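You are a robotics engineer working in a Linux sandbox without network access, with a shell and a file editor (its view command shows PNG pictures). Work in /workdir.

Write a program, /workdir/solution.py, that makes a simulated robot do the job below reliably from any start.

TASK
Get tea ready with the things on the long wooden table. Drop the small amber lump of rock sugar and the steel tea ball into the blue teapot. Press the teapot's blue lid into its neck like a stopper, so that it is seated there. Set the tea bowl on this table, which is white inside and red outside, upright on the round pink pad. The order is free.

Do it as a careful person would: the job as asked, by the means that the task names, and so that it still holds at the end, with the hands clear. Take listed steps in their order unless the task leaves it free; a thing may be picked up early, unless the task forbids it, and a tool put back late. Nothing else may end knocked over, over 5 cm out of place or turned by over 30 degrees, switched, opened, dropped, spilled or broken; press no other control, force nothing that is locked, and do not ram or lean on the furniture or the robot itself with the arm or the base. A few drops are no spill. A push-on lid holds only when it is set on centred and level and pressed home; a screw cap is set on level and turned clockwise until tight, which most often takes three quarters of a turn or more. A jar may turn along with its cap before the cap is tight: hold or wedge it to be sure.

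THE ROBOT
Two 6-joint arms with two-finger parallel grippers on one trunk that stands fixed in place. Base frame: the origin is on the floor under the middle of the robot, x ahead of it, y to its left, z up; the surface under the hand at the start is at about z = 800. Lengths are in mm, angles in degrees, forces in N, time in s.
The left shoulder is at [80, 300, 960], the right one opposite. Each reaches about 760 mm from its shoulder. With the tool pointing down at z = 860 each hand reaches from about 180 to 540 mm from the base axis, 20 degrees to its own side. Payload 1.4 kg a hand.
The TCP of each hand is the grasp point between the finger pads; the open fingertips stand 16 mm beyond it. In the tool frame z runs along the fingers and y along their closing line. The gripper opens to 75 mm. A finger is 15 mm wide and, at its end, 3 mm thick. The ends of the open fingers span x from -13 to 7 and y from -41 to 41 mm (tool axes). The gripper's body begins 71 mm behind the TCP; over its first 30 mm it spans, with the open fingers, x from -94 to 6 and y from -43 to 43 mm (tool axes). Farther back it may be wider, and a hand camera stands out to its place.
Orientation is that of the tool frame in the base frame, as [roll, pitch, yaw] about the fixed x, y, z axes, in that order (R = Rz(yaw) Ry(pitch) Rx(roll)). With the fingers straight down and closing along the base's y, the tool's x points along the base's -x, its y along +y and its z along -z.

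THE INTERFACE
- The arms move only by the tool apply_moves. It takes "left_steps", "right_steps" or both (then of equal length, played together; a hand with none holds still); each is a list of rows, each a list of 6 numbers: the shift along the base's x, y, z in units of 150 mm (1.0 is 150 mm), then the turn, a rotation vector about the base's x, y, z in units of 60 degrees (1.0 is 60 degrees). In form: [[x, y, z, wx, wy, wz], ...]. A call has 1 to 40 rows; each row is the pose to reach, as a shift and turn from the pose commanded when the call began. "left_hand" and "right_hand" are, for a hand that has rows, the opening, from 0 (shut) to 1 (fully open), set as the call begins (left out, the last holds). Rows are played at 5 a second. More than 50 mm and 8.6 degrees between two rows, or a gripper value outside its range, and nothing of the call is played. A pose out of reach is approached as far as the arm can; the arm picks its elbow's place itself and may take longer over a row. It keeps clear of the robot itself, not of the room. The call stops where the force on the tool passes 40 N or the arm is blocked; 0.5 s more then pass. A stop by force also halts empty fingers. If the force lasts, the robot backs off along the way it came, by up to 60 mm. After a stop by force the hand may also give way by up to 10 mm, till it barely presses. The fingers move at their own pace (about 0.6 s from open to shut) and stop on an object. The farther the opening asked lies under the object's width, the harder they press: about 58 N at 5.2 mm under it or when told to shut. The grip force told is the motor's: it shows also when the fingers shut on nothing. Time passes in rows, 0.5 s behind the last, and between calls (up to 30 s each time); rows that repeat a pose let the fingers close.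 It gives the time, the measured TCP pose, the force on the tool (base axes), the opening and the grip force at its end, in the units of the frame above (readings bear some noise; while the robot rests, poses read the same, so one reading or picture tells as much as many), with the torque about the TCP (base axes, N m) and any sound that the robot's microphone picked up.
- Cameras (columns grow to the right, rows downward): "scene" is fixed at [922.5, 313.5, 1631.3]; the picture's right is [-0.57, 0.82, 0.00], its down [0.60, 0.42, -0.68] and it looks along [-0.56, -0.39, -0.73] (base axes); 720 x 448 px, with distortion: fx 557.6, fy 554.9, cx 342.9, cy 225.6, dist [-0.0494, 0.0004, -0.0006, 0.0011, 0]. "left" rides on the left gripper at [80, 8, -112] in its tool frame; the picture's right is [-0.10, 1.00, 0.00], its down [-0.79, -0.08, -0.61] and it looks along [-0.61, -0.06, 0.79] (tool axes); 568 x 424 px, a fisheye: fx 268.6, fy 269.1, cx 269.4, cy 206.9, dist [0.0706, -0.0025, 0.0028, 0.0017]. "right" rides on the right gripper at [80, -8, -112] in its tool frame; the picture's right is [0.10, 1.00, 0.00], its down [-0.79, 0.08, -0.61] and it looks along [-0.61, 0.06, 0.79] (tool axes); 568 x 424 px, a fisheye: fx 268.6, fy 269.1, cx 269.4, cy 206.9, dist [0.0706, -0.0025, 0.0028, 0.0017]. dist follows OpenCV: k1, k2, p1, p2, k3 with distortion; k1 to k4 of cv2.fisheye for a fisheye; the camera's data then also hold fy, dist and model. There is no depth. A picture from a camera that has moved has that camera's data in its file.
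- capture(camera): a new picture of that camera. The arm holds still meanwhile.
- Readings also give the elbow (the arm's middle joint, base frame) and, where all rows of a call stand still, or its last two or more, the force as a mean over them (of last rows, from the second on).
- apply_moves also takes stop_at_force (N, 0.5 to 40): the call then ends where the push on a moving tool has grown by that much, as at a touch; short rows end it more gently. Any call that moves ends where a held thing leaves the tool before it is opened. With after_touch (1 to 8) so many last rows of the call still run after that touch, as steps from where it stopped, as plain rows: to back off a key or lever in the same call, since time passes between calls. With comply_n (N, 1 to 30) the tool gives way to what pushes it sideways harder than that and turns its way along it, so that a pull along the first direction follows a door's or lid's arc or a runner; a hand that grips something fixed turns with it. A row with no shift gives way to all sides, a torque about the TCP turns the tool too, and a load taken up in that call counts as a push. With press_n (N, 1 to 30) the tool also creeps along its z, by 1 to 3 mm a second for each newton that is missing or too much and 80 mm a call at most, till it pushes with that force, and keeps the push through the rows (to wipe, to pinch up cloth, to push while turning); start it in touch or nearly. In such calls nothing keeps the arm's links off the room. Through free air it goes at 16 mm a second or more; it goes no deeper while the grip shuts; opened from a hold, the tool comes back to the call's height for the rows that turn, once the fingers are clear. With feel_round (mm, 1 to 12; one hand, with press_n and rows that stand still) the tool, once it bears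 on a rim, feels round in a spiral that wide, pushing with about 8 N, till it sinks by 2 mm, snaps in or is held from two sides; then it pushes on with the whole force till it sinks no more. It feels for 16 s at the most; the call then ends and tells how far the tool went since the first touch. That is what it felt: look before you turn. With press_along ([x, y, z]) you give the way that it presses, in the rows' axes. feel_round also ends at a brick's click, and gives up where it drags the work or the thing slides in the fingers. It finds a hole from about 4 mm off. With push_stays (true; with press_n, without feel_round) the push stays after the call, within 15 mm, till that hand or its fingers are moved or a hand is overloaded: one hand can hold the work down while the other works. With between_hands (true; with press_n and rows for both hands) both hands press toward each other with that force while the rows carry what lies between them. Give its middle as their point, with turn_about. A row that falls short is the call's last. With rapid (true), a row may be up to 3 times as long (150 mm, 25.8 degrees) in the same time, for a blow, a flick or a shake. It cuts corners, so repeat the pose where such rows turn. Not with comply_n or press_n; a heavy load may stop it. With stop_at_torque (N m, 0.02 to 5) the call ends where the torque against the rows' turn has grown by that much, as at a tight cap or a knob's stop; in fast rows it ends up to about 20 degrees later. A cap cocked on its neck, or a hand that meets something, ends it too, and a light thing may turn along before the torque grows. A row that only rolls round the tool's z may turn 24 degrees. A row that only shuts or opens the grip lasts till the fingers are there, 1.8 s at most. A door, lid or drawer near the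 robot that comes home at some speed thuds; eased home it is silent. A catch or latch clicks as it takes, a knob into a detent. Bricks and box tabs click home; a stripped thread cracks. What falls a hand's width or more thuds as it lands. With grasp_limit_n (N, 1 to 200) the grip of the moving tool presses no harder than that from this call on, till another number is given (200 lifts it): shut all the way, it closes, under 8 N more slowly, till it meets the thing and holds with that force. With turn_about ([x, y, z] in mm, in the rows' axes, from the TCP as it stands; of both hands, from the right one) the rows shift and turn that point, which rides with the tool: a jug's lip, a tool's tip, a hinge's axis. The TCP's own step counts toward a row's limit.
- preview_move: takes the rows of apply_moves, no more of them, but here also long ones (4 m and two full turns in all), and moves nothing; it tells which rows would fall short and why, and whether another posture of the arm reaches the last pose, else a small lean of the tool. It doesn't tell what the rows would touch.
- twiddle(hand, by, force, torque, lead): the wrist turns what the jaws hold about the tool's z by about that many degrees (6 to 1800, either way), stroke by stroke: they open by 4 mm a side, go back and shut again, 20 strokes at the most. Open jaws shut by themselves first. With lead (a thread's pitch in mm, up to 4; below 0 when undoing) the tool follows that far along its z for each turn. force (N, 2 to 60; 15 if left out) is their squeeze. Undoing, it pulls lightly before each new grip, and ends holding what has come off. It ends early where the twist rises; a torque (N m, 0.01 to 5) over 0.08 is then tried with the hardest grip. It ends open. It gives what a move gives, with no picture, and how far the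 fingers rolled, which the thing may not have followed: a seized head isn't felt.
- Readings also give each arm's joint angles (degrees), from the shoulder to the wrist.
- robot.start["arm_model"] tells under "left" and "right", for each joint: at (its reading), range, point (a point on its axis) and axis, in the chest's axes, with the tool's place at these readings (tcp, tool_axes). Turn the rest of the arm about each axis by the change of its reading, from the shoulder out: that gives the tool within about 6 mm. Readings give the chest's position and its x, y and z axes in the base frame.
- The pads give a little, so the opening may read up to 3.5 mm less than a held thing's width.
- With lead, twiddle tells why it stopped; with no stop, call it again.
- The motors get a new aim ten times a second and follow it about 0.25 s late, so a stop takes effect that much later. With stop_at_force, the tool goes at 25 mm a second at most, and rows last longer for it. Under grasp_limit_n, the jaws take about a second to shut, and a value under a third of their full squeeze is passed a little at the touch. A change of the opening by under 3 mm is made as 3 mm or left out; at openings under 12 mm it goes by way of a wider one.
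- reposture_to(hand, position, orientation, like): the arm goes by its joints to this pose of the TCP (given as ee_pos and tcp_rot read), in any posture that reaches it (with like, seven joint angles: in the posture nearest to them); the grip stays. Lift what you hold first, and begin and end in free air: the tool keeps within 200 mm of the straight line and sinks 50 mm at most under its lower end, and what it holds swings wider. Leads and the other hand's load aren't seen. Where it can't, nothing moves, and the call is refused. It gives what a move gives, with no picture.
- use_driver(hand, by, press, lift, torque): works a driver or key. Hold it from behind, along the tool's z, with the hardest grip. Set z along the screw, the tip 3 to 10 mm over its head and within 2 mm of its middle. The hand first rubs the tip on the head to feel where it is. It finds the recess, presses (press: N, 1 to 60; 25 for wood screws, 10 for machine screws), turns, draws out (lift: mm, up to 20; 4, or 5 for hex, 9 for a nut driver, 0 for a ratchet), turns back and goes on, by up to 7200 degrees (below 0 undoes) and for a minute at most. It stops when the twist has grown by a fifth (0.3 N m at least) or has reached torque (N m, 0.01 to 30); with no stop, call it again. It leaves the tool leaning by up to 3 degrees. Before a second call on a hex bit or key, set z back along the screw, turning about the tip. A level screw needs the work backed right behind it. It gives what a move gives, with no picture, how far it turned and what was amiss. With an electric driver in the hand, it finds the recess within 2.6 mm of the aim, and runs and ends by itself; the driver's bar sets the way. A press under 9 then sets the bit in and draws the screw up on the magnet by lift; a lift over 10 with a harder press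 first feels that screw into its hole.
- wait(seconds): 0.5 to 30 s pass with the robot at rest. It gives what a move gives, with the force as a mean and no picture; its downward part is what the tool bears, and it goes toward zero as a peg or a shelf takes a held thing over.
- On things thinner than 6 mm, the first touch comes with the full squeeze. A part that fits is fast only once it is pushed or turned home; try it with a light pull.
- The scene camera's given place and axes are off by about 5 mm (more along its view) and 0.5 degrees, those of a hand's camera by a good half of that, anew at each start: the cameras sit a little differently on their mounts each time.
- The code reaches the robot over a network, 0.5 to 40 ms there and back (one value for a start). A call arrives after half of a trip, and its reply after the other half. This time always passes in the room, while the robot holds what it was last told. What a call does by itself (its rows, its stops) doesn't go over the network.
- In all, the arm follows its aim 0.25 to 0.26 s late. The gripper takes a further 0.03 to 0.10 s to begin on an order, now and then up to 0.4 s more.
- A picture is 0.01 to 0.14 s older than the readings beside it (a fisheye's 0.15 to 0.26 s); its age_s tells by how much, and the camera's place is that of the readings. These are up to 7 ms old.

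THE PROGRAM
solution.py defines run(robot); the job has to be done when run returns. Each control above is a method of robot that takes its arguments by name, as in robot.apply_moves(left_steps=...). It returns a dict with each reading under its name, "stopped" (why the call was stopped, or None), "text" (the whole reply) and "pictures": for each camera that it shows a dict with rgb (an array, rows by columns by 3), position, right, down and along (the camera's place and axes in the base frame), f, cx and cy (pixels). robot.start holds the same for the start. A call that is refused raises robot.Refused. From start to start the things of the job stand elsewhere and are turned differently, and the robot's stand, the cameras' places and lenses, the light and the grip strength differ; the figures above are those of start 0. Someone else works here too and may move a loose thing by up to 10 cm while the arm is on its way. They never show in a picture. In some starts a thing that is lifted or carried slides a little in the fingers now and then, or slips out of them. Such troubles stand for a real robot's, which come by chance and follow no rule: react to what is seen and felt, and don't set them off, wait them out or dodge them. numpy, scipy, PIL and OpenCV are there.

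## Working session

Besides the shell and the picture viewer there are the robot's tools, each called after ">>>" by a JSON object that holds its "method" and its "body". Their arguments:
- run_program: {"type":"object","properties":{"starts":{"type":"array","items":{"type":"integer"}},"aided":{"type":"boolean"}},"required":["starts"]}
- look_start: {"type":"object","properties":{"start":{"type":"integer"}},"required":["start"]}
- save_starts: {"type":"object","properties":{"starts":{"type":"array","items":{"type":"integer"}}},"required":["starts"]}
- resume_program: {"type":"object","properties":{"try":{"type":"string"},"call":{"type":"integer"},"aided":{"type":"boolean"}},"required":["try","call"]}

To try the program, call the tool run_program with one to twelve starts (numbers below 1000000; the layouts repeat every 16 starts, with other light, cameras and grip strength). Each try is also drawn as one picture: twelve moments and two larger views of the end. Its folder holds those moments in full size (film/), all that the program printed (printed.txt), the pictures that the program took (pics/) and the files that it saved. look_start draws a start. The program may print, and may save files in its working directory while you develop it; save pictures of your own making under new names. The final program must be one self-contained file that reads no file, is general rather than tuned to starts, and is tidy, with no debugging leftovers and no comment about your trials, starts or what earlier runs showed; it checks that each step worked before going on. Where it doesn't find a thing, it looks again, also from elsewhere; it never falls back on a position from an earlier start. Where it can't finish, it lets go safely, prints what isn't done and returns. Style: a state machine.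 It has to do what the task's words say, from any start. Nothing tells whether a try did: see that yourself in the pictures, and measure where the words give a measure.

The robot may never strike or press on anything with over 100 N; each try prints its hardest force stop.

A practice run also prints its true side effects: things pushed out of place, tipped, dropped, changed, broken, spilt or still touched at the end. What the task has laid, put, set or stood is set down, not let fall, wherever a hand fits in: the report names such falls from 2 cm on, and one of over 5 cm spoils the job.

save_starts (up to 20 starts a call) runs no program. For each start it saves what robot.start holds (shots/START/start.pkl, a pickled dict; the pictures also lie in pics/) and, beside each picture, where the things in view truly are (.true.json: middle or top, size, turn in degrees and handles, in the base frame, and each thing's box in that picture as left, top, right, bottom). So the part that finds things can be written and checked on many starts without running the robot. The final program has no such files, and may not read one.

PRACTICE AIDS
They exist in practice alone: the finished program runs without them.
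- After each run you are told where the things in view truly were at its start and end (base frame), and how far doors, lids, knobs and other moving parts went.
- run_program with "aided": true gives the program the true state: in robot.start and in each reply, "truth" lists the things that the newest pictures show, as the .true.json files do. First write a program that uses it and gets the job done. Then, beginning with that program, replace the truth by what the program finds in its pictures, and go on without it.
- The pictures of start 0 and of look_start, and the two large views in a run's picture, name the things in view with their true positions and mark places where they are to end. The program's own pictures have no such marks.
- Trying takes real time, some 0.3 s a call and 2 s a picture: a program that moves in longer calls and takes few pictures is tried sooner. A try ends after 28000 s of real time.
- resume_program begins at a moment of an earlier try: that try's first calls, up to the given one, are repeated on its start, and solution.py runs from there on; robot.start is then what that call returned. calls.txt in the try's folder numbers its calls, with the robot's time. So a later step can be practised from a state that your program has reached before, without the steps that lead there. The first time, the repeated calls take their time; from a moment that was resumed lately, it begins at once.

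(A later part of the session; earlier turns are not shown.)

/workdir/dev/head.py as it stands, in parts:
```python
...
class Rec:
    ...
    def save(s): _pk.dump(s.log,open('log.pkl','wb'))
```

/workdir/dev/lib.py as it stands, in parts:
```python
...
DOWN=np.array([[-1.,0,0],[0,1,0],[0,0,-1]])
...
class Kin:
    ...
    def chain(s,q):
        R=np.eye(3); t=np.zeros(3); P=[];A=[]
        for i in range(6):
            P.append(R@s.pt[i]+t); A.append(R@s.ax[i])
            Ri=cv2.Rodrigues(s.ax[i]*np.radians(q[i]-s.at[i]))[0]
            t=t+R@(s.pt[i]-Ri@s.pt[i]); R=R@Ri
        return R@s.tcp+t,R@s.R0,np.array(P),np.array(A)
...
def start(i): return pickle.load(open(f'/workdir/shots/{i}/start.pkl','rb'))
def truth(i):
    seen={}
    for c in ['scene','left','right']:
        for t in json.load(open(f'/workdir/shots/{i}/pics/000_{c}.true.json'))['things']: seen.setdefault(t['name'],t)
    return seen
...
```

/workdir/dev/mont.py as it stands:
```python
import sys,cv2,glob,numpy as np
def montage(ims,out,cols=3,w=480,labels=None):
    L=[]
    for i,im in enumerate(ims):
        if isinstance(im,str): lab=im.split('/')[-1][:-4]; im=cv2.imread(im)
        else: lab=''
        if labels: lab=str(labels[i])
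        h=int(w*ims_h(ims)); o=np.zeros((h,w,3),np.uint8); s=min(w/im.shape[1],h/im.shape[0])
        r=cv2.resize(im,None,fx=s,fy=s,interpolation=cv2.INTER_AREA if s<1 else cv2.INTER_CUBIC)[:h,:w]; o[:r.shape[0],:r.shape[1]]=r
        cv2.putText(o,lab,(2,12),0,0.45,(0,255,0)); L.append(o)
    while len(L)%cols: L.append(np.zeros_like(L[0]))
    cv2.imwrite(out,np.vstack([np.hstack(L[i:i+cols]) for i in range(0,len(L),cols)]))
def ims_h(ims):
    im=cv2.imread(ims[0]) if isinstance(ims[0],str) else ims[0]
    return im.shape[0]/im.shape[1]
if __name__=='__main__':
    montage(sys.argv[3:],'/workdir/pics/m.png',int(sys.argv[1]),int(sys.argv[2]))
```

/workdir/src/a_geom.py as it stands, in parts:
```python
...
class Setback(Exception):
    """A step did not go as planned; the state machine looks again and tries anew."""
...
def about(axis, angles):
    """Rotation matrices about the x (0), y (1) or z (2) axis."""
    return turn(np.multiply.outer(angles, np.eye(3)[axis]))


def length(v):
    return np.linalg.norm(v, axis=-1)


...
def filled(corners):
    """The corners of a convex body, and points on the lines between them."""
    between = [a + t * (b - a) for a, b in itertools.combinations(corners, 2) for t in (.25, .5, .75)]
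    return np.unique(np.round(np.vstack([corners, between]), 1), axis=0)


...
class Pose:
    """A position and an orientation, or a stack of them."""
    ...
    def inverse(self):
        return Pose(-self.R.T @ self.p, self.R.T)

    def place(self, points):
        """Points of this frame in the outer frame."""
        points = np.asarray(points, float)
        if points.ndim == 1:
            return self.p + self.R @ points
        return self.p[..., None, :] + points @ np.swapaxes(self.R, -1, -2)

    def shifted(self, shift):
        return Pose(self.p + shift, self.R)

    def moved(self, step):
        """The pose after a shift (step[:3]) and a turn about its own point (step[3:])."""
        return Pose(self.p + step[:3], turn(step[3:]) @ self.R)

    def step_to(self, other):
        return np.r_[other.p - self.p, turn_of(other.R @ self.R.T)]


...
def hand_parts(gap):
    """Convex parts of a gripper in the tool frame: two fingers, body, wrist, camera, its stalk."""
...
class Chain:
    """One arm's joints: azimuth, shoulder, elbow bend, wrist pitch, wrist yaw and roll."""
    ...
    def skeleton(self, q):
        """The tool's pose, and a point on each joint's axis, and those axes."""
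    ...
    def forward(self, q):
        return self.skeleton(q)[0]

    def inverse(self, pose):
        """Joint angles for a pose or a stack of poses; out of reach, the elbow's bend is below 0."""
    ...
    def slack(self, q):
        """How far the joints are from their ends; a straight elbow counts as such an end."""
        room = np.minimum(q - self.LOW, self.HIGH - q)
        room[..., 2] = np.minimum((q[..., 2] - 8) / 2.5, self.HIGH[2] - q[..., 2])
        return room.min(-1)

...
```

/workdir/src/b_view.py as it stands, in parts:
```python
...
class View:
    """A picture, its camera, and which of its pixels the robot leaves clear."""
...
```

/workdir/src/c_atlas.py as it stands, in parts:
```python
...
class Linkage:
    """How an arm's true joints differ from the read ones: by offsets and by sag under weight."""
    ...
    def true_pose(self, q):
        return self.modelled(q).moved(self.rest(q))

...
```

```bash
cd /workdir; cat src/c_atlas.py; cat dev/base.py dev/head.py dev/t_atlas.py
```

```text
# ---------------------------------------------------------------------------------------------
# The hands' true poses, from the table's grain
# ---------------------------------------------------------------------------------------------

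FINGER_OUTLINE = np.array([[-42.5, -0.2, -38.0], [-14.0, -0.2, 0.0], [1.0, -0.2, 15.5], [4.8, -0.2, 16.0],
                           [4.8, 3.0, 16.0], [6.0, 4.9, -5.0], [6.0, 18.7, -42.0]])


def fit_mount(views, mount, gap):
    """The camera's pose in the tool frame, from the outlines of the open fingers."""
    ends = FINGER_OUTLINE + [0, gap / 2, 0]
    line = np.vstack([np.linspace(a, b, int(length(b - a) / 2) + 1, endpoint=False)
                      for a, b in zip(ends, ends[1:])])
    usable = np.r_[False, np.ones(len(line) - 2, bool), False]

    def predict(x):
        outlines = [views[0].project(points, mount.moved(x)) for points in (line[::-1], line * [1, -1, 1])]
        return [(view.contrast("finger"), np.ones_like(view.clear), uv, outward(uv), usable)
                for view in views for uv in outlines]

    x, share, _ = fit_edges(predict, [2.0] * 3 + [0.2] * 3, (14, 8, 4, 3), weakest=0.2)
    return mount.moved(x) if share > 0.3 else mount


class Linkage:
    """How an arm's true joints differ from the read ones: by offsets and by sag under weight."""

    SPREAD = np.array([1.0, 1.0, 1.0, 2.5, 2.5, 2.5, 0.06, 0.1, 0.4, 0.4, 1.0, 1.0, 2.0])

    def __init__(self, chain, mount):
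        self.chain, self.mount = chain, mount
        self.errors = np.zeros(len(self.SPREAD))
        self.anchor = None

    def bend(self, q):
        return self.errors[:6] + np.r_[0, self.errors[6:10] * self.chain.weight_torques(q)[1:5], 0]

    def modelled(self, q):
        return self.chain.forward(q + self.bend(q)).shifted(self.errors[10:])

    def slopes(self, q):
        """How the camera's pose changes with the errors."""
        tool, points, axes = self.chain.skeleton(q + self.bend(q))
        joints = np.vstack([np.radians(np.cross(axes, tool.place(self.mount.p) - points)).T, axes.T])
        return np.hstack([joints, (joints * self.chain.weight_torques(q))[:, 1:5], np.eye(6)[:, :3]])

    def rest(self, q):
        """What the last picture showed beyond the model; it fades with the distance from there."""
        if self.anchor is None:
            return np.zeros(6)
        return self.anchor[1] * np.exp(-np.sum((q - self.anchor[0]) ** 2) / 40.0 ** 2)

    def true_pose(self, q):
        return self.modelled(q).moved(self.rest(q))

    def joints(self, pose):
        """The joint readings at which the tool truly has this pose."""
        q = self.chain.inverse(pose)
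        for _ in range(2):
            q = self.chain.inverse(pose.moved(-self.rest(q)).shifted(-self.errors[10:])) - self.bend(q)
        return q


def table_slopes(eye, points):
    """How the places that a camera sees on the table change with its pose."""
    ray = points - eye
    motions = np.concatenate([np.broadcast_to(np.eye(3), (len(ray), 3, 3)),
                              np.radians(np.cross(np.eye(3), ray[:, None]))], 1)
    return np.swapaxes(motions[..., :2] - motions[..., 2:] * (ray[:, :2] / ray[:, 2:])[:, None], 1, 2)


class Grain:
    """The wood grain in a view, laid out on the table's plane."""

    CORNER, CELL, SHAPE = np.array([190.0, -720.0]), 1.5, (512, 960)

    def __init__(self, view):
        self.view, self.pose = view, view.pose
        points = self.points(np.moveaxis(np.indices(np.array(self.SHAPE) // 4), 0, -1) * 4 + 1.5)
        uv = view.project(points)
        blur = view.pixel_size(points) * length(points - view.pose.p) / max(view.pose.p[2] - TABLE, 1)
        red, blue, light = view.logs()
        usable = (sample(view.clear, uv) > 0.99) & (blur < 6)
        woody = usable & (np.abs(sample(red, uv) - 0.24) < 0.16) & (np.abs(sample(blue, uv) + 0.2) < 0.25)
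        usual = [np.median(sample(m, uv[woody])) if woody.any() else 9 for m in (red, blue, light)]
        wood = np.uint8((np.abs(red - usual[0]) < 0.17) & (np.abs(blue - usual[1]) < 0.25)
                        & (np.abs(light - usual[2] + 0.1) < 0.8))
        wood = cv2.erode(cv2.morphologyEx(wood, cv2.MORPH_CLOSE, np.ones((3, 3))), np.ones((7, 7)))
        uv = cv2.resize(np.float32(uv), self.SHAPE[::-1])
        mask = np.float32(cv2.remap(wood * view.clear, uv, None, cv2.INTER_NEAREST)
                          * cv2.resize(np.float32(usable), self.SHAPE[::-1]) > 0.99)

        def smooth(image, cells):
            return (cv2.GaussianBlur(image * mask, (0, 0), cells)
                    / (cv2.GaussianBlur(mask, (0, 0), cells) + 1e-4))

        shade = cv2.remap(light, uv, None, cv2.INTER_LINEAR)
        detail = smooth(shade, 0.7) - smooth(shade, 6)
        self.texture = np.float16(mask * detail / np.sqrt(smooth(detail ** 2, 8) + 1e-4))
        self.mask = mask > 0

    def points(self, cells):
        return np.concatenate([self.CORNER + cells * self.CELL, np.full_like(cells[..., :1], TABLE)], -1)

    def now(self, points):
        """Where these points of the layout lie by the view's present pose."""
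        pose = self.view.pose
        ray = (points - self.pose.p) @ self.pose.R @ pose.R.T
        return pose.p + ray * (TABLE - pose.p[2]) / np.minimum(ray[:, 2:], -1)

    def compare(self, other, shrink, half, reach):
        """Places on the table, and how well the grain there fits the other's for each small shift."""
        mine, theirs, both = (cv2.resize(np.float32(a), None, fx=1 / shrink, fy=1 / shrink,
                                         interpolation=cv2.INTER_AREA)
                              for a in (self.texture, other.texture, self.mask & other.mask))
        shared = cv2.blur(both, (2 * half + 1,) * 2)
        edge = half + reach
        cells = [(i, j) for i in range(edge, mine.shape[0] - edge, half)
                 for j in range(edge, mine.shape[1] - edge, half) if shared[i, j] > 0.65]
        fits = [cv2.matchTemplate(theirs[i - edge:i + edge + 1, j - edge:j + edge + 1],
                                  mine[i - half:i + half + 1, j - half:j + half + 1], cv2.TM_CCORR_NORMED)
                for i, j in cells]
        return (self.points((np.reshape(cells, (-1, 2)) + 0.5) * shrink - 0.5),
                np.reshape(fits, (-1, 2 * reach + 1, 2 * reach + 1)))

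    def matches(self, other):
        """Pairs of places that show the same grain, and the uncertainty of each along x and y."""
        reach, found = 4, []
        for point, fit in zip(*self.compare(other, 1, 13, reach)):
            i, j = np.unravel_index(fit.argmax(), fit.shape)
            if fit[i, j] > 0.5 and 0 < min(i, j) and max(i, j) < 2 * reach:
                before, after = fit[[i - 1, i], [j, j - 1]], fit[[i + 1, i], [j, j + 1]]
                sharpness = 2 * fit[i, j] - before - after + 1e-4
                shift = (np.array([i, j]) - reach + 0.5 * (after - before) / sharpness) * self.CELL
                doubt = self.CELL * np.sqrt((1.02 - fit[i, j]) / sharpness / 8) + 0.4
                found.append(np.r_[point, point[:2] + shift, TABLE, doubt])
        return np.split(np.reshape(found, (-1, 8)), (3, 6), 1)


class Atlas:
    """A running estimate of all the cameras' poses and of both arms' errors."""

    SCENE_SPREAD = np.array([4.0] * 3 + [0.4] * 3)
    MODEL_SPREAD = np.array([1.3] * 3 + [0.3] * 3)

    def __init__(self, scene, linkages):
        self.scene, self.linkages = scene, linkages
        self.grains = [Grain(scene)]
        self.first = len(Linkage.SPREAD) * len(linkages)
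        self.information = np.diag(np.r_[np.tile(Linkage.SPREAD, len(linkages)), self.SCENE_SPREAD] ** -2)
        self.random = np.random.default_rng(0)

    def columns(self, index):
        return self.first + 6 * index + np.arange(6)

    def shift(self, step):
        for linkage, part in zip(self.linkages, np.split(step[:self.first], len(self.linkages))):
            linkage.errors = linkage.errors + part
        for grain, part in zip(self.grains, step[self.first:].reshape(-1, 6)):
            grain.view.pose = grain.view.pose.moved(part)

    def equations(self, linkage, q, pairs, scale):
        """Normal equations for the newest view, and how many of its matches agree with them."""
        view, own = self.grains[-1].view, self.columns(len(self.grains) - 1)
        size = len(Linkage.SPREAD)
        miss = (linkage.modelled(q) @ linkage.mount).step_to(view.pose)
        terms = [(np.r_[own, self.linkages.index(linkage) * size + np.arange(size)],
                  np.hstack([np.eye(6), -linkage.slopes(q)]), miss, self.MODEL_SPREAD ** -2)]
        agreeing = 0
        for index, mine, theirs, doubt in pairs:
            other = self.grains[index]
            a, b = self.grains[-1].now(mine), other.now(theirs)
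            miss = (a - b)[:, :2]
            off = length(miss / doubt)
            slopes = np.concatenate([table_slopes(view.pose.p, b), -table_slopes(other.view.pose.p, b)], -1)
            weight = 0.3 / doubt ** 2 / (1 + (off[:, None] / scale) ** 2)
            terms.append((np.r_[own, self.columns(index)], slopes.reshape(-1, 12), miss.ravel(), weight.ravel()))
            agreeing += np.sum(off < 1.5)
        matrix, pull = np.zeros_like(self.information), np.zeros(len(self.information))
        for columns, slopes, miss, weight in terms:
            matrix[np.ix_(columns, columns)] += (slopes.T * weight) @ slopes
            pull[columns] -= (slopes.T * weight) @ miss
        return matrix, pull, agreeing

    def neighbours(self):
        """The scene's grain and the earlier ones that share most of the newest."""
        newest = self.grains[-1].mask[::8, ::8]
        shared = [np.sum(newest & grain.mask[::8, ::8]) for grain in self.grains[1:-1]]
        return [0] + [i + 1 for i in np.argsort(shared)[::-1][:3] if shared[i] > 20]

    def rough_step(self, covariance):
        """The change of the newest view's pose, within its uncertainty, at which its grain fits best."""
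        grain, reach, cell = self.grains[-1], 15, 2 * Grain.CELL
        places, fits = (np.concatenate(part) for part in zip(
            *(grain.compare(self.grains[i], 2, 10, reach) for i in self.neighbours())))
        if len(places) < 4:
            return np.zeros(6)
        sheet = np.float32(np.pad(np.maximum(fits, 0) ** 2, ((0, 0), (1, 1), (1, 1)))).reshape(-1, 2 * reach + 3)
        slopes, prior = table_slopes(grain.pose.p, places) / cell, np.linalg.inv(covariance)
        mean, spread = np.zeros(6), 1.5 * covariance
        for count in (4000, 1500, 1000, 600, 600, 600):
            steps = self.random.multivariate_normal(mean, spread, count)
            cells = np.clip(np.einsum("kij,nj->nki", slopes, steps), -reach - 1, reach + 1) + reach + 1
            cells[..., 0] += np.arange(len(places)) * (2 * reach + 3)
            score = sample(sheet, cells[..., ::-1]).sum(1) - 0.08 * np.sum(steps @ prior * steps, 1)
            best = steps[np.argsort(score)[-25:]]
            mean, spread = best[-8:].mean(0), 1.2 * np.cov(best.T) + 1e-4 * np.eye(6)
        return mean

    def settle(self, linkage, q, pairs, drift):
        """Solve with these matches; drift sums up how far the estimate has moved."""
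        for scale in (4, 2, 1, 1):
            matrix, pull, agreeing = self.equations(linkage, q, pairs, scale)
            step = np.linalg.solve(self.information + matrix, pull - self.information @ drift)
            self.shift(step)
            drift += step
        return matrix, agreeing

    def add(self, view, linkage, q):
        """Give a hand camera's view its true pose.  Returns how many matches bear it out."""
        view.pose = linkage.modelled(q) @ linkage.mount
        self.information = np.pad(self.information, (0, 6))
        self.grains.append(Grain(view))
        matrix = self.equations(linkage, q, [], 1)[0]
        covariance = np.linalg.inv(self.information + matrix)[-6:, -6:]
        drift = np.zeros(len(self.information))
        for _ in range(3):
            step = self.rough_step(covariance)
            view.pose = view.pose.moved(step)
            self.grains[-1] = Grain(view)
            if length(step[:3]) + 4 * length(step[3:]) < 6:
                break
        pairs = [(i, *self.grains[-1].matches(self.grains[i])) for i in self.neighbours()]
        matrix, agreeing = self.settle(linkage, q, pairs, drift)
        if agreeing < max(8, 0.4 * sum(len(pair[1]) for pair in pairs)):
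            matrix, agreeing = self.settle(linkage, q, [], drift)
        self.information += matrix
        self.grains[-1] = Grain(view)
        linkage.anchor = (q, linkage.modelled(q).step_to(view.pose @ linkage.mount.inverse()))
        return agreeing


import sys,pickle,json,glob,time; sys.path.insert(0,'/workdir/dev')
for _f in sorted(glob.glob('/workdir/src/[a-z]_*.py')): exec(compile(open(_f).read(),_f,'exec'))
from mont import montage
from lib import start,truth
np.set_printoptions(suppress=True,linewidth=200,precision=2)
def rd(o,s): return Pose(np.array(o[s+'_ee_pos']),Rotation.from_euler('xyz',o[s+'_tcp_rot'],degrees=True).as_matrix())
def bgr(v,g=0.7): return (255*(v.rgb/255)**g).astype(np.uint8)[...,::-1].copy()
import pickle as _pk, os as _os
class Rec:
    def __init__(s,robot):
        s.r=robot; s.log=[('start',{},robot.start)]; s.start=robot.start; s.Refused=robot.Refused; s.last=robot.start
    def __getattr__(s,n):
        f=getattr(s.r,n)
        def g(**k):
            o=f(**k); s.log.append((n,k,o))
            return o
        return g
    def save(s): _pk.dump(s.log,open('log.pkl','wb'))
exec(open('/workdir/dev/base.py').read())
run=sys.argv[1]; L=pickle.load(open(f'/workdir/runs/{run}/log.pkl','rb')); st=L[0][2]
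ref={i:c for i,s,c0,c,r in pickle.load(open(f'/workdir/runs/{run}/ba.pkl','rb'))[1]}
items=[]
for i,(n,k,o) in enumerate(L):
    if 'left_ee_pos' in o: last=o
    if n=='capture': items.append((i,k['camera'],View(o['pictures'][k['camera']]),last))
ch={s:Chain(st,s) for s in SIDES}; link={}
for s in SIDES:
    v=View(st['pictures'][s]); m0=rd(st,s).inverse()@v.given; vs=[v]+[v for i,c,v,l in items if c==s][:3]
    m=fit_mount(vs,m0,75); print(s,m0.step_to(m),[m.step_to(fit_mount([v],m0,75))[:3] for v in vs]); link[s]=Linkage(ch[s],m)
at=Atlas(items[0][2],[link[s] for s in SIDES]); out={}
for i,c,v,l in items:
    if c=='scene': continue
    q=ch[c].inverse(rd(l,c)); v.pose=link[c].mount; v.clear=v.without(hand_parts(l[c+'_finger_gap'])[:4])
    pred=link[c].true_pose(q)@link[c].mount; t=time.time(); n=at.add(v,link[c],q); out[i]=v
    print(i,c,n,'%.1fs'%(time.time()-t),'innov',pred.step_to(v.pose).round(1),'rest',link[c].anchor[1].round(1),Pose(ref[i].pos,ref[i].R).step_to(v.pose).round(1) if i in ref else '')
print(at.scene.given.step_to(at.scene.pose),[link[s].errors for s in SIDES])
for v in out.values(): v.maps={}
pickle.dump({i:(v.pose.p,v.pose.R,v.clear) for i,v in out.items()},open(f'/workdir/runs/{run}/poses.pkl','wb'))
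```

View /workdir/start0/pics/000_scene.png

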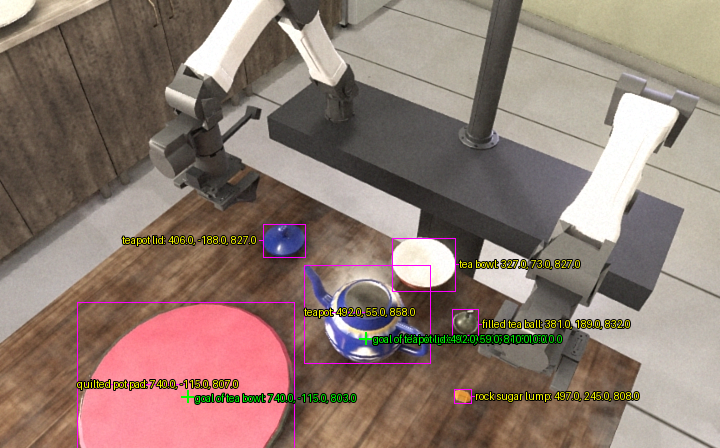

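```bash
cd /workdir; cat dev/lib.py dev/mont.py; python3 -c "
import json
print(json.dumps(json.load(open('shots/0/pics/000_scene.true.json')))[:2500])"; ls runs/003_start0 runs/003_start0/pics | head -80
```

```text
import numpy as np, cv2, pickle, json
from scipy.spatial.transform import Rotation as Rot
from scipy.optimize import least_squares
def rpy(a): return Rot.from_euler('xyz',a,degrees=True).as_matrix()
def rv(v): return Rot.from_rotvec(np.radians(v)).as_matrix()
def logr(R): return np.degrees(Rot.from_matrix(R).as_rotvec())
DOWN=np.array([[-1.,0,0],[0,1,0],[0,0,-1]])
J=[0,1,3,4,5,6]
class Kin:
    def __init__(s,start,side):
        m=start['arm_model'][side]
        C=np.array(start['chest axes']).T; c=np.array(start['chest position'])
        s.at=np.array(m['at'])[J]; s.rng=np.array(m['range'])[J]
        s.pt=np.array(m['point'])[J]@C.T+c; s.ax=np.array(m['axis'])[J]@C.T
        s.ax/=np.linalg.norm(s.ax,axis=1)[:,None]
        s.tcp=C@np.array(m['tcp'])+c; s.R0=Rot.from_matrix(C@np.array(m['tool_axes']).T).as_matrix()
    def chain(s,q):
        R=np.eye(3); t=np.zeros(3); P=[];A=[]
        for i in range(6):
            P.append(R@s.pt[i]+t); A.append(R@s.ax[i])
            Ri=cv2.Rodrigues(s.ax[i]*np.radians(q[i]-s.at[i]))[0]
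            t=t+R@(s.pt[i]-Ri@s.pt[i]); R=R@Ri
        return R@s.tcp+t,R@s.R0,np.array(P),np.array(A)
    def fk(s,q): return s.chain(q)[:2]
    def ik(s,p,R,q0=None,margin=2):
        q=np.array(s.at if q0 is None else q0,float)
        for it in range(60):
            pp,RR,P,A=s.chain(q)
            e=np.r_[p-pp,200*cv2.Rodrigues(R@RR.T)[0].ravel()]
            if np.linalg.norm(e)<0.05: break
            Jm=np.vstack([np.cross(A,pp-P).T,200*A.T])
            dq=np.degrees(np.linalg.solve(Jm.T@Jm+30*np.eye(6),Jm.T@e))
            dq*=min(1,20/np.abs(dq).max())
            q=np.clip(q+dq,s.rng[:,0]+margin,s.rng[:,1]-margin)
        return q,np.linalg.norm(e)
class Cam:
    def __init__(s,p):
        s.rgb=p.get('rgb'); s.pos=np.array(p['position'],float)
        s.R=Rot.from_matrix(np.array([p['right'],p['down'],p['along']],float).T).as_matrix()
        s.K=np.array([[p['f'],0,p['cx']],[0,p['fy'],p['cy']],[0,0,1.]]); s.D=np.array(p['dist'],float); s.fish=p['model']=='fisheye'
    def pc(s,X):
        X=np.atleast_2d(X)
        if s.fish:
            r=np.hypot(X[:,0],X[:,1])+1e-9; th=np.arctan2(r,X[:,2]); t2=th*th; k=s.D
            d=th*(1+t2*(k[0]+t2*(k[1]+t2*(k[2]+t2*k[3]))))/r
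            x,y=X[:,0]*d,X[:,1]*d
        else:
            a,b=X[:,0]/X[:,2],X[:,1]/X[:,2]; r2=a*a+b*b; k1,k2,p1,p2,k3=s.D
            g=1+r2*(k1+r2*(k2+r2*k3))
            x=a*g+2*p1*a*b+p2*(r2+2*a*a); y=b*g+p1*(r2+2*b*b)+2*p2*a*b
        return np.c_[s.K[0,0]*x+s.K[0,2],s.K[1,1]*y+s.K[1,2]]
    def proj(s,X): return s.pc((np.atleast_2d(X)-s.pos)@s.R)
    def rc(s,uv):
        uv=np.atleast_2d(uv).astype(float)
        if s.fish:
            x=(uv[:,0]-s.K[0,2])/s.K[0,0]; y=(uv[:,1]-s.K[1,2])/s.K[1,1]; d=np.hypot(x,y)+1e-9; th=d.copy(); k=s.D
            for _ in range(12):
                t2=th*th; th=d/(1+t2*(k[0]+t2*(k[1]+t2*(k[2]+t2*k[3]))))
            return np.c_[np.sin(th)*x/d,np.sin(th)*y/d,np.cos(th)]
        n=cv2.undistortPoints(uv[:,None],s.K,s.D)[:,0]; v=np.c_[n,np.ones(len(n))]
        return v/np.linalg.norm(v,axis=1)[:,None]
    def rays(s,uv): return s.rc(uv)@s.R.T
    def plane(s,uv,z):
        v=s.rays(uv); return s.pos+v*((z-s.pos[2])/v[:,2])[:,None]
def start(i): return pickle.load(open(f'/workdir/shots/{i}/start.pkl','rb'))
def truth(i):
    seen={}
    for c in ['scene','left','right']:
        for t in json.load(open(f'/workdir/shots/{i}/pics/000_{c}.true.json'))['things']: seen.setdefault(t['name'],t)
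    return seen
def tool(az,lean,roll=0):
    "fingers leaning outward along azimuth az; roll about the fingers"
    return rv([0,0,az])@rv([0,-lean,0])@rv([0,0,roll])@DOWN
import sys,cv2,glob,numpy as np
def montage(ims,out,cols=3,w=480,labels=None):
    L=[]
    for i,im in enumerate(ims):
        if isinstance(im,str): lab=im.split('/')[-1][:-4]; im=cv2.imread(im)
        else: lab=''
        if labels: lab=str(labels[i])
        h=int(w*ims_h(ims)); o=np.zeros((h,w,3),np.uint8); s=min(w/im.shape[1],h/im.shape[0])
        r=cv2.resize(im,None,fx=s,fy=s,interpolation=cv2.INTER_AREA if s<1 else cv2.INTER_CUBIC)[:h,:w]; o[:r.shape[0],:r.shape[1]]=r
        cv2.putText(o,lab,(2,12),0,0.45,(0,255,0)); L.append(o)
    while len(L)%cols: L.append(np.zeros_like(L[0]))
    cv2.imwrite(out,np.vstack([np.hstack(L[i:i+cols]) for i in range(0,len(L),cols)]))
def ims_h(ims):
    im=cv2.imread(ims[0]) if isinstance(ims[0],str) else ims[0]
    return im.shape[0]/im.shape[1]
if __name__=='__main__':
    montage(sys.argv[3:],'/workdir/pics/m.png',int(sys.argv[1]),int(sys.argv[2]))
{"time_s": 0.0, "things": [{"name": "rock sugar lump", "centre": [497.0, 245.0, 808.0], "size": [26.0, 19.0, 16.0], "yaw": -77.0, "tilt": 0, "foot_top_z": [800.0, 816.0], "box": [454, 389, 471, 403]}, {"name": "teapot", "centre": [492.0, 55.0, 858.0], "size": [239.0, 131.0, 116.0], "yaw": -89.0, "tilt": 0, "foot_top_z": [800.0, 916.0], "box": [304, 265, 430, 363]}, {"name": "filled tea ball", "centre": [381.0, 189.0, 832.0], "size": [40.0, 40.0, 64.0], "yaw": 103.0, "tilt": 0, "foot_top_z": [800.0, 864.0], "box": [452, 309, 478, 335]}, {"name": "teapot lid", "centre": [406.0, -188.0, 827.0], "size": [82.0, 82.0, 54.0], "yaw": 71.0, "tilt": 0, "foot_top_z": [800.0, 854.0], "box": [263, 224, 305, 257]}, {"name":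 "tea bowl", "centre": [327.0, 73.0, 827.0], "size": [114.0, 108.0, 53.0], "yaw": 141.0, "tilt": 0, "foot_top_z": [800.0, 853.0], "box": [392, 238, 455, 291]}, {"name": "quilted pot pad", "centre": [740.0, -115.0, 807.0], "corners": [[572.0, -93.0, 808.0], [697.0, -276.0, 808.0], [908.0, -137.0, 808.0], [783.0, 46.0, 808.0]], "top_z": 816.0, "box": [77, 302, 294, 466]}]}
runs/003_start0:
ba.pkl
calls.txt
film
film.png
log.pkl
pics
poses.pkl
printed.txt
solution.py

runs/003_start0/pics:
000_left.json
000_left.png
000_right.json
000_right.png
000_scene.json
000_scene.png
003_scene.json
003_scene.png
041_left.json
041_left.png
043_left.json
043_left.png
046_left.json
046_left.png
048_left.json
048_left.png
050_left.json
050_left.png
052_left.json
052_left.png
055_left.json
055_left.png
057_left.json
057_left.png
059_left.json
059_left.png
061_left.json
061_left.png
064_left.json
064_left.png
066_scene.json
066_scene.png
068_right.json
068_right.png
070_right.json
070_right.png
073_right.json
073_right.png
075_right.json
075_right.png
077_right.json
077_right.png
080_right.json
080_right.png
082_right.json
082_right.png
084_right.json
084_right.png
087_right.json
087_right.png
089_right.json
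089_right.png
090_scene.json
090_scene.png
093_left.json
093_left.png
096_left.json
096_left.png
100_left.json
100_left.png
101_right.json
101_right.png
```

```bash
cd /workdir/dev; rm -f ../pics/m.png; R=../runs/003_start0/pics; python3 mont.py 4 420 $R/041_left.png $R/043_left.png $R/046_left.png $R/050_left.png $R/055_left.png $R/059_left.png $R/061_left.png $R/064_left.png $R/068_right.png $R/073_right.png $R/080_right.png $R/087_right.png; ls ../runs/002_start0/pics | grep png | tr '\n' ' '
```

```text
000_left.png 000_right.png 000_scene.png 003_scene.png 006_left.png 007_scene.png 009_left.png 010_scene.png 012_left.png 013_scene.png 015_left.png 016_scene.png 018_left.png 019_scene.png 021_left.png 022_scene.png 024_left.png 025_scene.png 027_left.png 028_scene.png 030_left.png 031_scene.png 033_left.png 034_scene.png 037_left.png 038_scene.png 040_left.png 041_scene.png 043_left.png 044_scene.png 046_left.png 047_scene.png 049_right.png 050_scene.png 052_right.png 053_scene.png 055_right.png 056_scene.png 058_right.png 059_scene.png 061_right.png 062_scene.png 064_right.png 065_scene.png 067_right.png 068_scene.png 070_right.png 071_scene.png 073_right.png 074_scene.png 077_right.png 078_scene.png 080_right.png 081_scene.png 083_right.png 084_scene.png 086_right.png 087_scene.png 089_right.png 090_scene.png 
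```

View /workdir/pics/m.png

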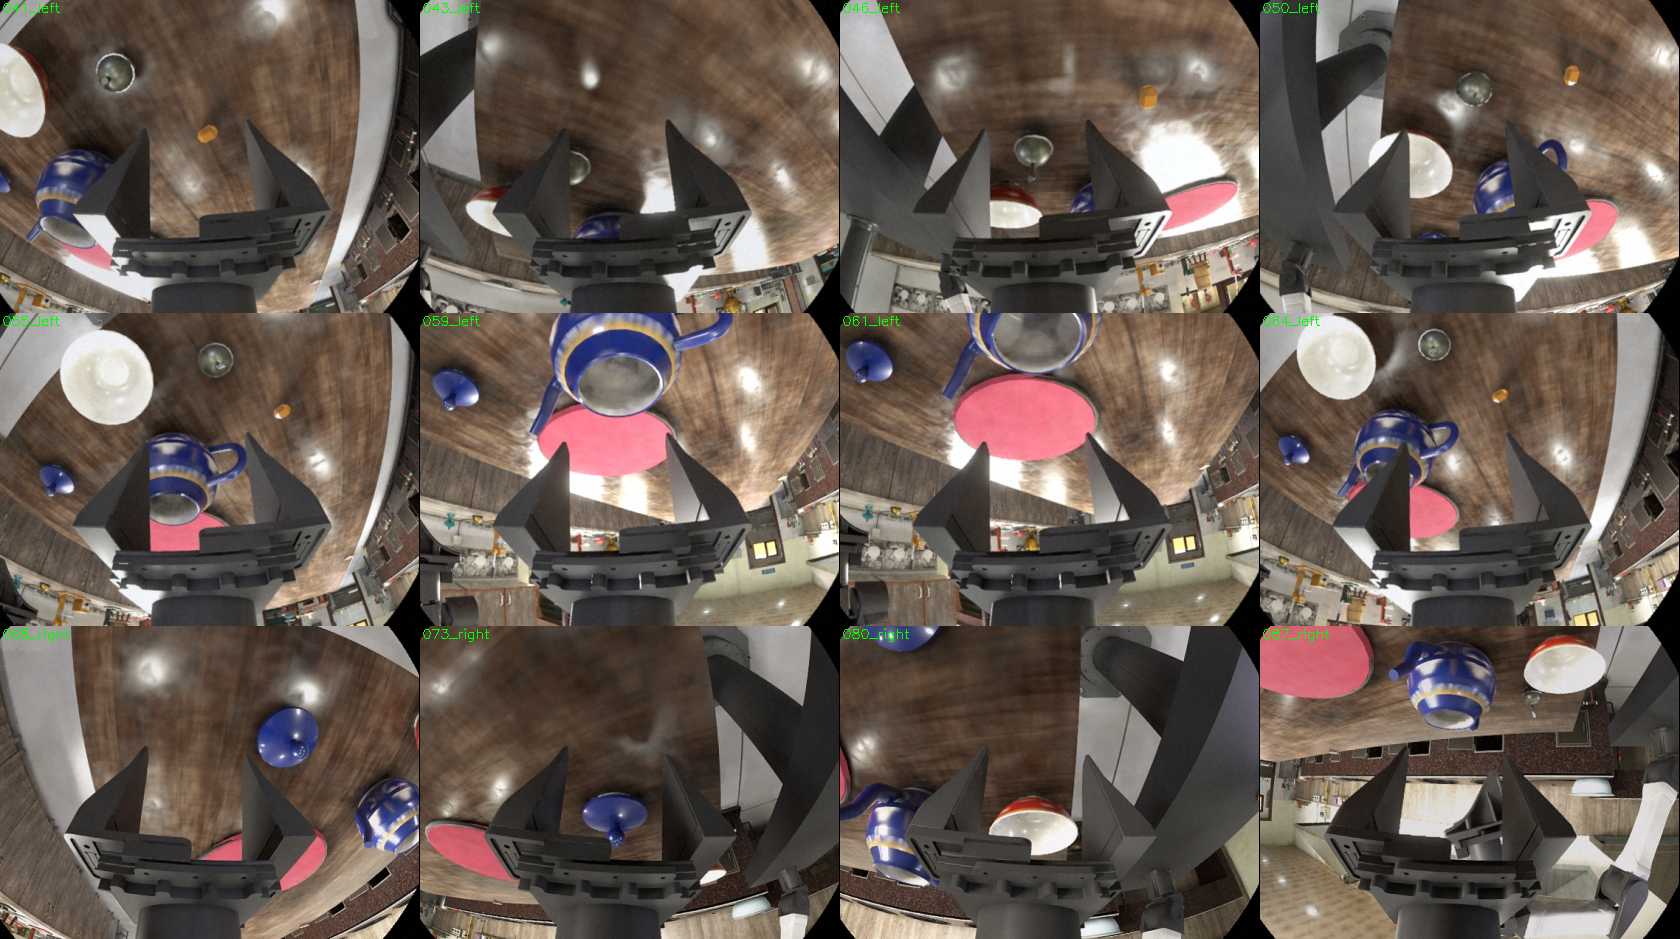

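```bash
cd /workdir; cat > src/e_arm.py <<'EOF'
# ---------------------------------------------------------------------------------------------
# Moving an arm
# ---------------------------------------------------------------------------------------------

class Arm:
    """One arm, steered by its true pose and with the play of its joints taken up."""

    PLAY = np.array([0.25, 0.6, 0.27, 0.27, 0.27, 0.27])
    ROW_UNITS = np.array([150.0] * 3 + [60.0] * 3)

    def __init__(self, robot, side):
        self.robot, self.side = robot, side
        self.mirror = np.array([1.0, 1.0 if side == "left" else -1.0, 1.0])
        self.chain = Chain(robot.start, side)
        self.lag = np.zeros(6)
        self.read(robot.start)
        camera = View(robot.start["pictures"][side]).given
        self.linkage = Linkage(self.chain, self.chain.forward(self.q).inverse() @ camera)

    def read(self, reply):
        self.reply = reply
        R = Rotation.from_euler("xyz", reply[f"{self.side}_tcp_rot"], degrees=True).as_matrix()
        self.q = self.chain.inverse(Pose(np.array(reply[f"{self.side}_ee_pos"]), R))
        self.gap = reply[f"{self.side}_finger_gap"]

    @property
    def pose(self):
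        return self.linkage.true_pose(self.q)

    def bodies(self):
        """Convex bodies round the arm's links and its hand."""
        joints = self.chain.skeleton(self.q)[1][:5]
        joints[0, 2] -= 50
        block = box(*[(-45, 45)] * 3)
        links = [filled(np.vstack([a + block, b + block])) for a, b in zip(joints, joints[1:])]
        return links + [self.pose.place(part) for part in hand_parts(self.gap)]

    def play(self, path, gap=None, **options):
        """One call: a row for each of these joint angles.  Returns why it ended early, or None."""
        aims, lag = [], self.lag
        for last, q in zip([self.q, *path], path):
            lag = np.clip(lag + 4 * (q - last), -self.PLAY, self.PLAY)
            aims.append(q + lag)
        origin = self.chain.forward(self.q + self.lag)
        options[f"{self.side}_steps"] = [(origin.step_to(self.chain.forward(aim)) / self.ROW_UNITS).tolist()
                                         for aim in aims]
        if gap is not None:
            options[f"{self.side}_hand"] = float(np.clip(gap / FULL_GAP, 0, 1))
        self.read(self.robot.apply_moves(**options))
        self.lag = np.clip(aims[-1] - self.q, -self.PLAY, self.PLAY)
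        return self.reply["stopped"]

    def follow(self, path, stride, gap=None):
        """Move through these joint angles, easing in and out, by at most stride in a row."""
        poses = [self.chain.forward(q) for q in path]
        steps = np.array([a.step_to(b) for a, b in zip(poses, poses[1:])])
        way = np.r_[0, np.cumsum(np.maximum(length(steps[:, :3]), 6 * length(steps[:, 3:])) + 1e-6)]
        t = np.r_[np.linspace(0, 1, int(1.5 * way[-1] / stride) + 2)[1:], 1]
        rows = np.stack([np.interp(way[-1] * t * t * (3 - 2 * t), way, joint) for joint in np.transpose(path)], -1)
        for part in np.array_split(rows, len(rows) // 40 + 1):
            stopped = self.play(part, gap)
            if stopped:
                raise Setback(f"the {self.side} arm stopped: {stopped}")

    def line_to(self, goal):
        """Joint angles along the straight line to a pose."""
        begin = self.pose
        step = begin.step_to(goal)
        shares = np.linspace(0, 1, int(length(step) / 15) + 2)[1:]
        return np.array([self.q] + [self.linkage.joints(begin.moved(step * share)) for share in shares])

    def glide(self, goal, stride=14.0, gap=None):
        self.follow(self.line_to(goal), stride, gap)

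    def settle(self, goal, within=1.0):
        """Glide to a pose, and correct until the arm is there."""
        for _ in range(5):
            miss = self.pose.step_to(goal)
            if length(miss[:3]) < within and length(miss[3:]) < within:
                break
            self.glide(goal)

    def grip(self, gap, **options):
        self.play([self.q] * 4, gap, **options)


EOF
cat > dev/ex3.py <<'EOF'
def facing(azimuth, lean, roll=0.0):
    return about(2, azimuth) @ about(1, -np.asarray(lean)) @ about(2, roll) @ DOWN
def run(robot):
    robot=Rec(robot)
    try:
        arms=[Arm(robot,s) for s in SIDES]
        def go(a,p,az,lean):
            g=Pose(np.array(p)*a.mirror,facing(az*a.mirror[1],lean)); q=a.linkage.joints(g)
            a.follow(np.linspace(a.q,q,12),40); print(a.side,p,'slack %.1f'%a.chain.slack(q),a.pose.step_to(g).round(1),a.lag.round(2))
            return g
        for a in arms:
            g=a.pose.shifted(70*UP); a.glide(g,25); print(a.pose.step_to(g).round(1))
            go(a,[300,480,1010],35,10)
        robot.capture(camera='scene')
        for a in arms:
            for p,az,lean in (([330,260,1000],-10,2),([340,110,1000],-25,4),([490,190,1020],-15,18)):
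                g=go(a,p,az,lean)
                robot.capture(camera=a.side)
                if p[0]==340:
                    for i in range(3):
                        a.glide(g); print('   ',a.pose.step_to(g).round(1),a.lag.round(2))
            go(a,[300,480,1010],35,10)
    finally: robot.save()
EOF
cat src/[a-z]_*.py dev/head.py dev/ex3.py > solution.py
python3 - <<'EOF'
import sys; sys.path.insert(0,'/workdir/dev')
from lib import *
print({tuple(t.get('foot_top_z',[0])[:1]) for i in range(76) for t in truth(i).values()})
print({n for i in range(76) for n in truth(i)})
for n in ['rock sugar lump','teapot','filled tea ball','teapot lid','tea bowl']:
    print(n,{tuple(truth(i)[n]['size']) for i in range(76) if n in truth(i)})
EOF
```

```text
{(0,), (800.0,)}
{'teapot', 'tea bowl', 'quilted pot pad', 'rock sugar lump', 'teapot lid', 'filled tea ball'}
rock sugar lump {(26.0, 19.0, 16.0)}
teapot {(239.0, 131.0, 116.0)}
filled tea ball {(40.0, 40.0, 64.0)}
teapot lid {(82.0, 82.0, 54.0)}
tea bowl {(114.0, 108.0, 53.0)}
```

>>> {"method": "run_program", "body": {"starts": [1,2], "aided": true}}

```text
start 1: the program ran to its end; ended at 36 s after 25 calls; force stops 0; side effects: none; picture: runs/007_start1/film.png
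truly, at the start (base frame, mm): rock sugar lump middle [526.0, 119.0, 808.0], turned -22.0 degrees; teapot middle [470.0, -130.0, 858.0], turned 90.0 degrees; filled tea ball middle [427.0, 188.0, 832.0], turned 170.0 degrees; teapot lid middle [489.0, -327.0, 827.0], turned 50.0 degrees; tea bowl middle [337.0, -71.0, 827.0], turned -90.0 degrees; quilted pot pad middle [740.0, -115.0, 807.0]
truly, at the end (base frame, mm): rock sugar lump middle [526.0, 119.0, 808.0], turned -22.0 degrees; teapot middle [470.0, -130.0, 858.0], turned 90.0 degrees; filled tea ball middle [427.0, 188.0, 832.0], turned 170.0 degrees; teapot lid middle [489.0, -327.0, 827.0], turned 50.0 degrees; tea bowl middle [337.0, -71.0, 827.0], turned -90.0 degrees; quilted pot pad middle [740.0, -115.0, 807.0]
[ 2.1 -0.6  0.7  0.  -0.4 -0.1]
left [300, 480, 1010] slack 0.7 [-1.1  0.  -0.2 -0.1  0.4  0.2] [ 0.25 -0.43  0.12  0.1   0.13  0.14]
[ 2.6 -0.4  1.8  0.  -0.4  0. ]
right [300, 480, 1010] slack 0.7 [-2.3  0.   0.   0.5  0.6  0.1] [-0.25 -0.25 -0.12  0.27 -0.27 -0.27]
left [330, 260, 1000] slack -4.6 [-1.  -3.6  0.4  0.   0.1 -0.5] [-0.25  0.59  0.2   0.27 -0.27 -0.27]
left [340, 110, 1000] slack -6.4 [ 2.   1.1 -1.  -0.2 -0.   0.5] [ 0.19  0.6  -0.17 -0.04 -0.09 -0.27]
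    [ 1.7  0.9  1.9 -0.2 -0.6  0. ] [ 0.25  0.3   0.16 -0.27  0.09 -0.09]
    [-0.9  1.   0.4 -0.1  0.  -0. ] [ 0.25 -0.6   0.16 -0.27 -0.16  0.27]
    [-1.5  1.3 -2.   0.6  0.7 -0.1] [ 0.25 -0.21  0.27  0.25  0.2   0.27]
left [490, 190, 1020] slack -4.5 [-2.   1.9 -2.3  0.3  0.7  0.2] [0.25 0.6  0.01 0.15 0.14 0.21]
left [300, 480, 1010] slack 0.7 [-2.9 -0.1 -0.6 -0.5  0.4  0.5] [ 0.25 -0.57  0.27  0.2   0.17  0.19]
right [330, 260, 1000] slack -4.6 [ 0.2  0.6 -2.  -0.1 -0.  -0.7] [ 0.25  0.6   0.27 -0.19  0.27  0.27]
right [340, 110, 1000] slack -6.4 [ 3.2 -1.6  2.   0.1 -0.6 -0. ] [-0.1   0.53 -0.27  0.2   0.27 -0.09]
    [ 0.  -0.1  0.   0.1  0.   0.1] [-0.25  0.22 -0.23 -0.08  0.16 -0.27]
    [-0.2  0.1  0.  -0.  -0.   0.2] [-0.2   0.09 -0.05 -0.2  -0.27 -0.27]
    [-0.2  0.2 -0.1 -0.  -0.  -0.1] [ 0.02 -0.02  0.14 -0.27 -0.26 -0.14]
right [490, 190, 1020] slack -4.5 [-1.4 -0.6 -2.   0.1  0.3  0.1] [-0.25  0.25  0.27 -0.27 -0.27 -0.27]
right [300, 480, 1010] slack 0.7 [-1.6  3.1 -2.3  0.1  0.5 -0.3] [ 0.13 -0.6   0.27 -0.27  0.07  0.27]

start 2: the program ran to its end; ended at 35 s after 25 calls; force stops 0; side effects: none; picture: runs/007_start2/film.png
truly, at the start (base frame, mm): rock sugar lump middle [438.0, 73.0, 808.0], turned 68.0 degrees; teapot middle [466.0, -118.0, 858.0], turned -96.0 degrees; filled tea ball middle [292.0, 78.0, 832.0], turned 172.0 degrees; teapot lid middle [571.0, -446.0, 827.0], turned -96.0 degrees; tea bowl middle [318.0, -95.0, 827.0], turned 86.0 degrees; quilted pot pad middle [740.0, -215.0, 807.0]
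truly, at the end (base frame, mm): rock sugar lump middle [438.0, 73.0, 808.0], turned 68.0 degrees; teapot middle [466.0, -118.0, 858.0], turned -96.0 degrees; filled tea ball middle [292.0, 78.0, 832.0], turned 172.0 degrees; teapot lid middle [571.0, -446.0, 827.0], turned -96.0 degrees; tea bowl middle [318.0, -95.0, 827.0], turned 86.0 degrees; quilted pot pad middle [740.0, -215.0, 807.0]
[ 1.8  1.1  1.6 -0.1 -0.3  0.2]
left [300, 480, 1010] slack 0.6 [-2.   0.3 -2.5 -0.6  0.5  0.2] [ 0.25 -0.32  0.27 -0.1   0.27  0.27]
[ 2.4  0.7  3.  -0.  -0.4  0.1]
right [300, 480, 1010] slack 0.6 [-2.5  0.1 -2.9  0.5  0.7 -0.1] [-0.25 -0.39  0.27 -0.11 -0.27 -0.27]
left [330, 260, 1000] slack -4.7 [-1.3 -0.1 -0.3  0.4  0.  -0.4] [-0.25  0.4   0.27  0.25 -0.27 -0.19]
left [340, 110, 1000] slack -6.5 [ 3.4  0.3  0.9 -0.2 -0.6  0.1] [ 0.    0.6  -0.27  0.   -0.27 -0.11]
    [-1.1  0.5 -0.2 -0.1  0.  -0.1] [ 0.25  0.28  0.22 -0.27 -0.16  0.27]
    [-2.4  1.5  0.2  0.2  0.4  0.1] [ 0.25 -0.6   0.27  0.02  0.27  0.19]
    [ 0.3 -0.  -0.5  0.2  0.   0.1] [ 0.2  -0.43  0.15  0.27  0.08 -0.27]
left [490, 190, 1020] slack -4.6 [ 0.4 -0.2 -0.   0.1  0.2  0.1] [ 0.23  0.6  -0.27  0.27  0.23  0.16]
left [300, 480, 1010] slack 0.6 [-3.2 -0.5 -1.3 -0.3  0.6  0.2] [ 0.25 -0.6   0.27  0.13  0.15  0.27]
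right [330, 260, 1000] slack -4.6 [-0.6  0.7 -0.8  0.3 -0.1  0.2] [ 0.25  0.3   0.27 -0.12 -0.04  0.08]
right [340, 110, 1000] slack -6.4 [ 3.6  0.8  0.4  0.3 -0.7  0.3] [ 0.13  0.6  -0.27 -0.27  0.27 -0.16]
    [-0.9 -0.3  0.1  0.1 -0.  -0.2] [-0.25  0.26  0.17 -0.27  0.2  -0.09]
    [-1.4  0.4 -0.   0.  -0.1  0.1] [-0.06 -0.6   0.27 -0.27 -0.07  0.27]
    [-0.2 -0.8 -0.3 -0.2  0.4  0.1] [ 0.15 -0.35  0.04  0.11 -0.06  0.07]
right [490, 190, 1020] slack -4.6 [-1.1  2.   0.8  0.1  0.1  0.2] [-0.    0.6  -0.27  0.08 -0.27 -0.22]
right [300, 480, 1010] slack 0.6 [-1.4 -0.2 -2.6  0.2  0.6 -0. ] [-0.25 -0.34  0.27 -0.24 -0.06 -0.27]
```

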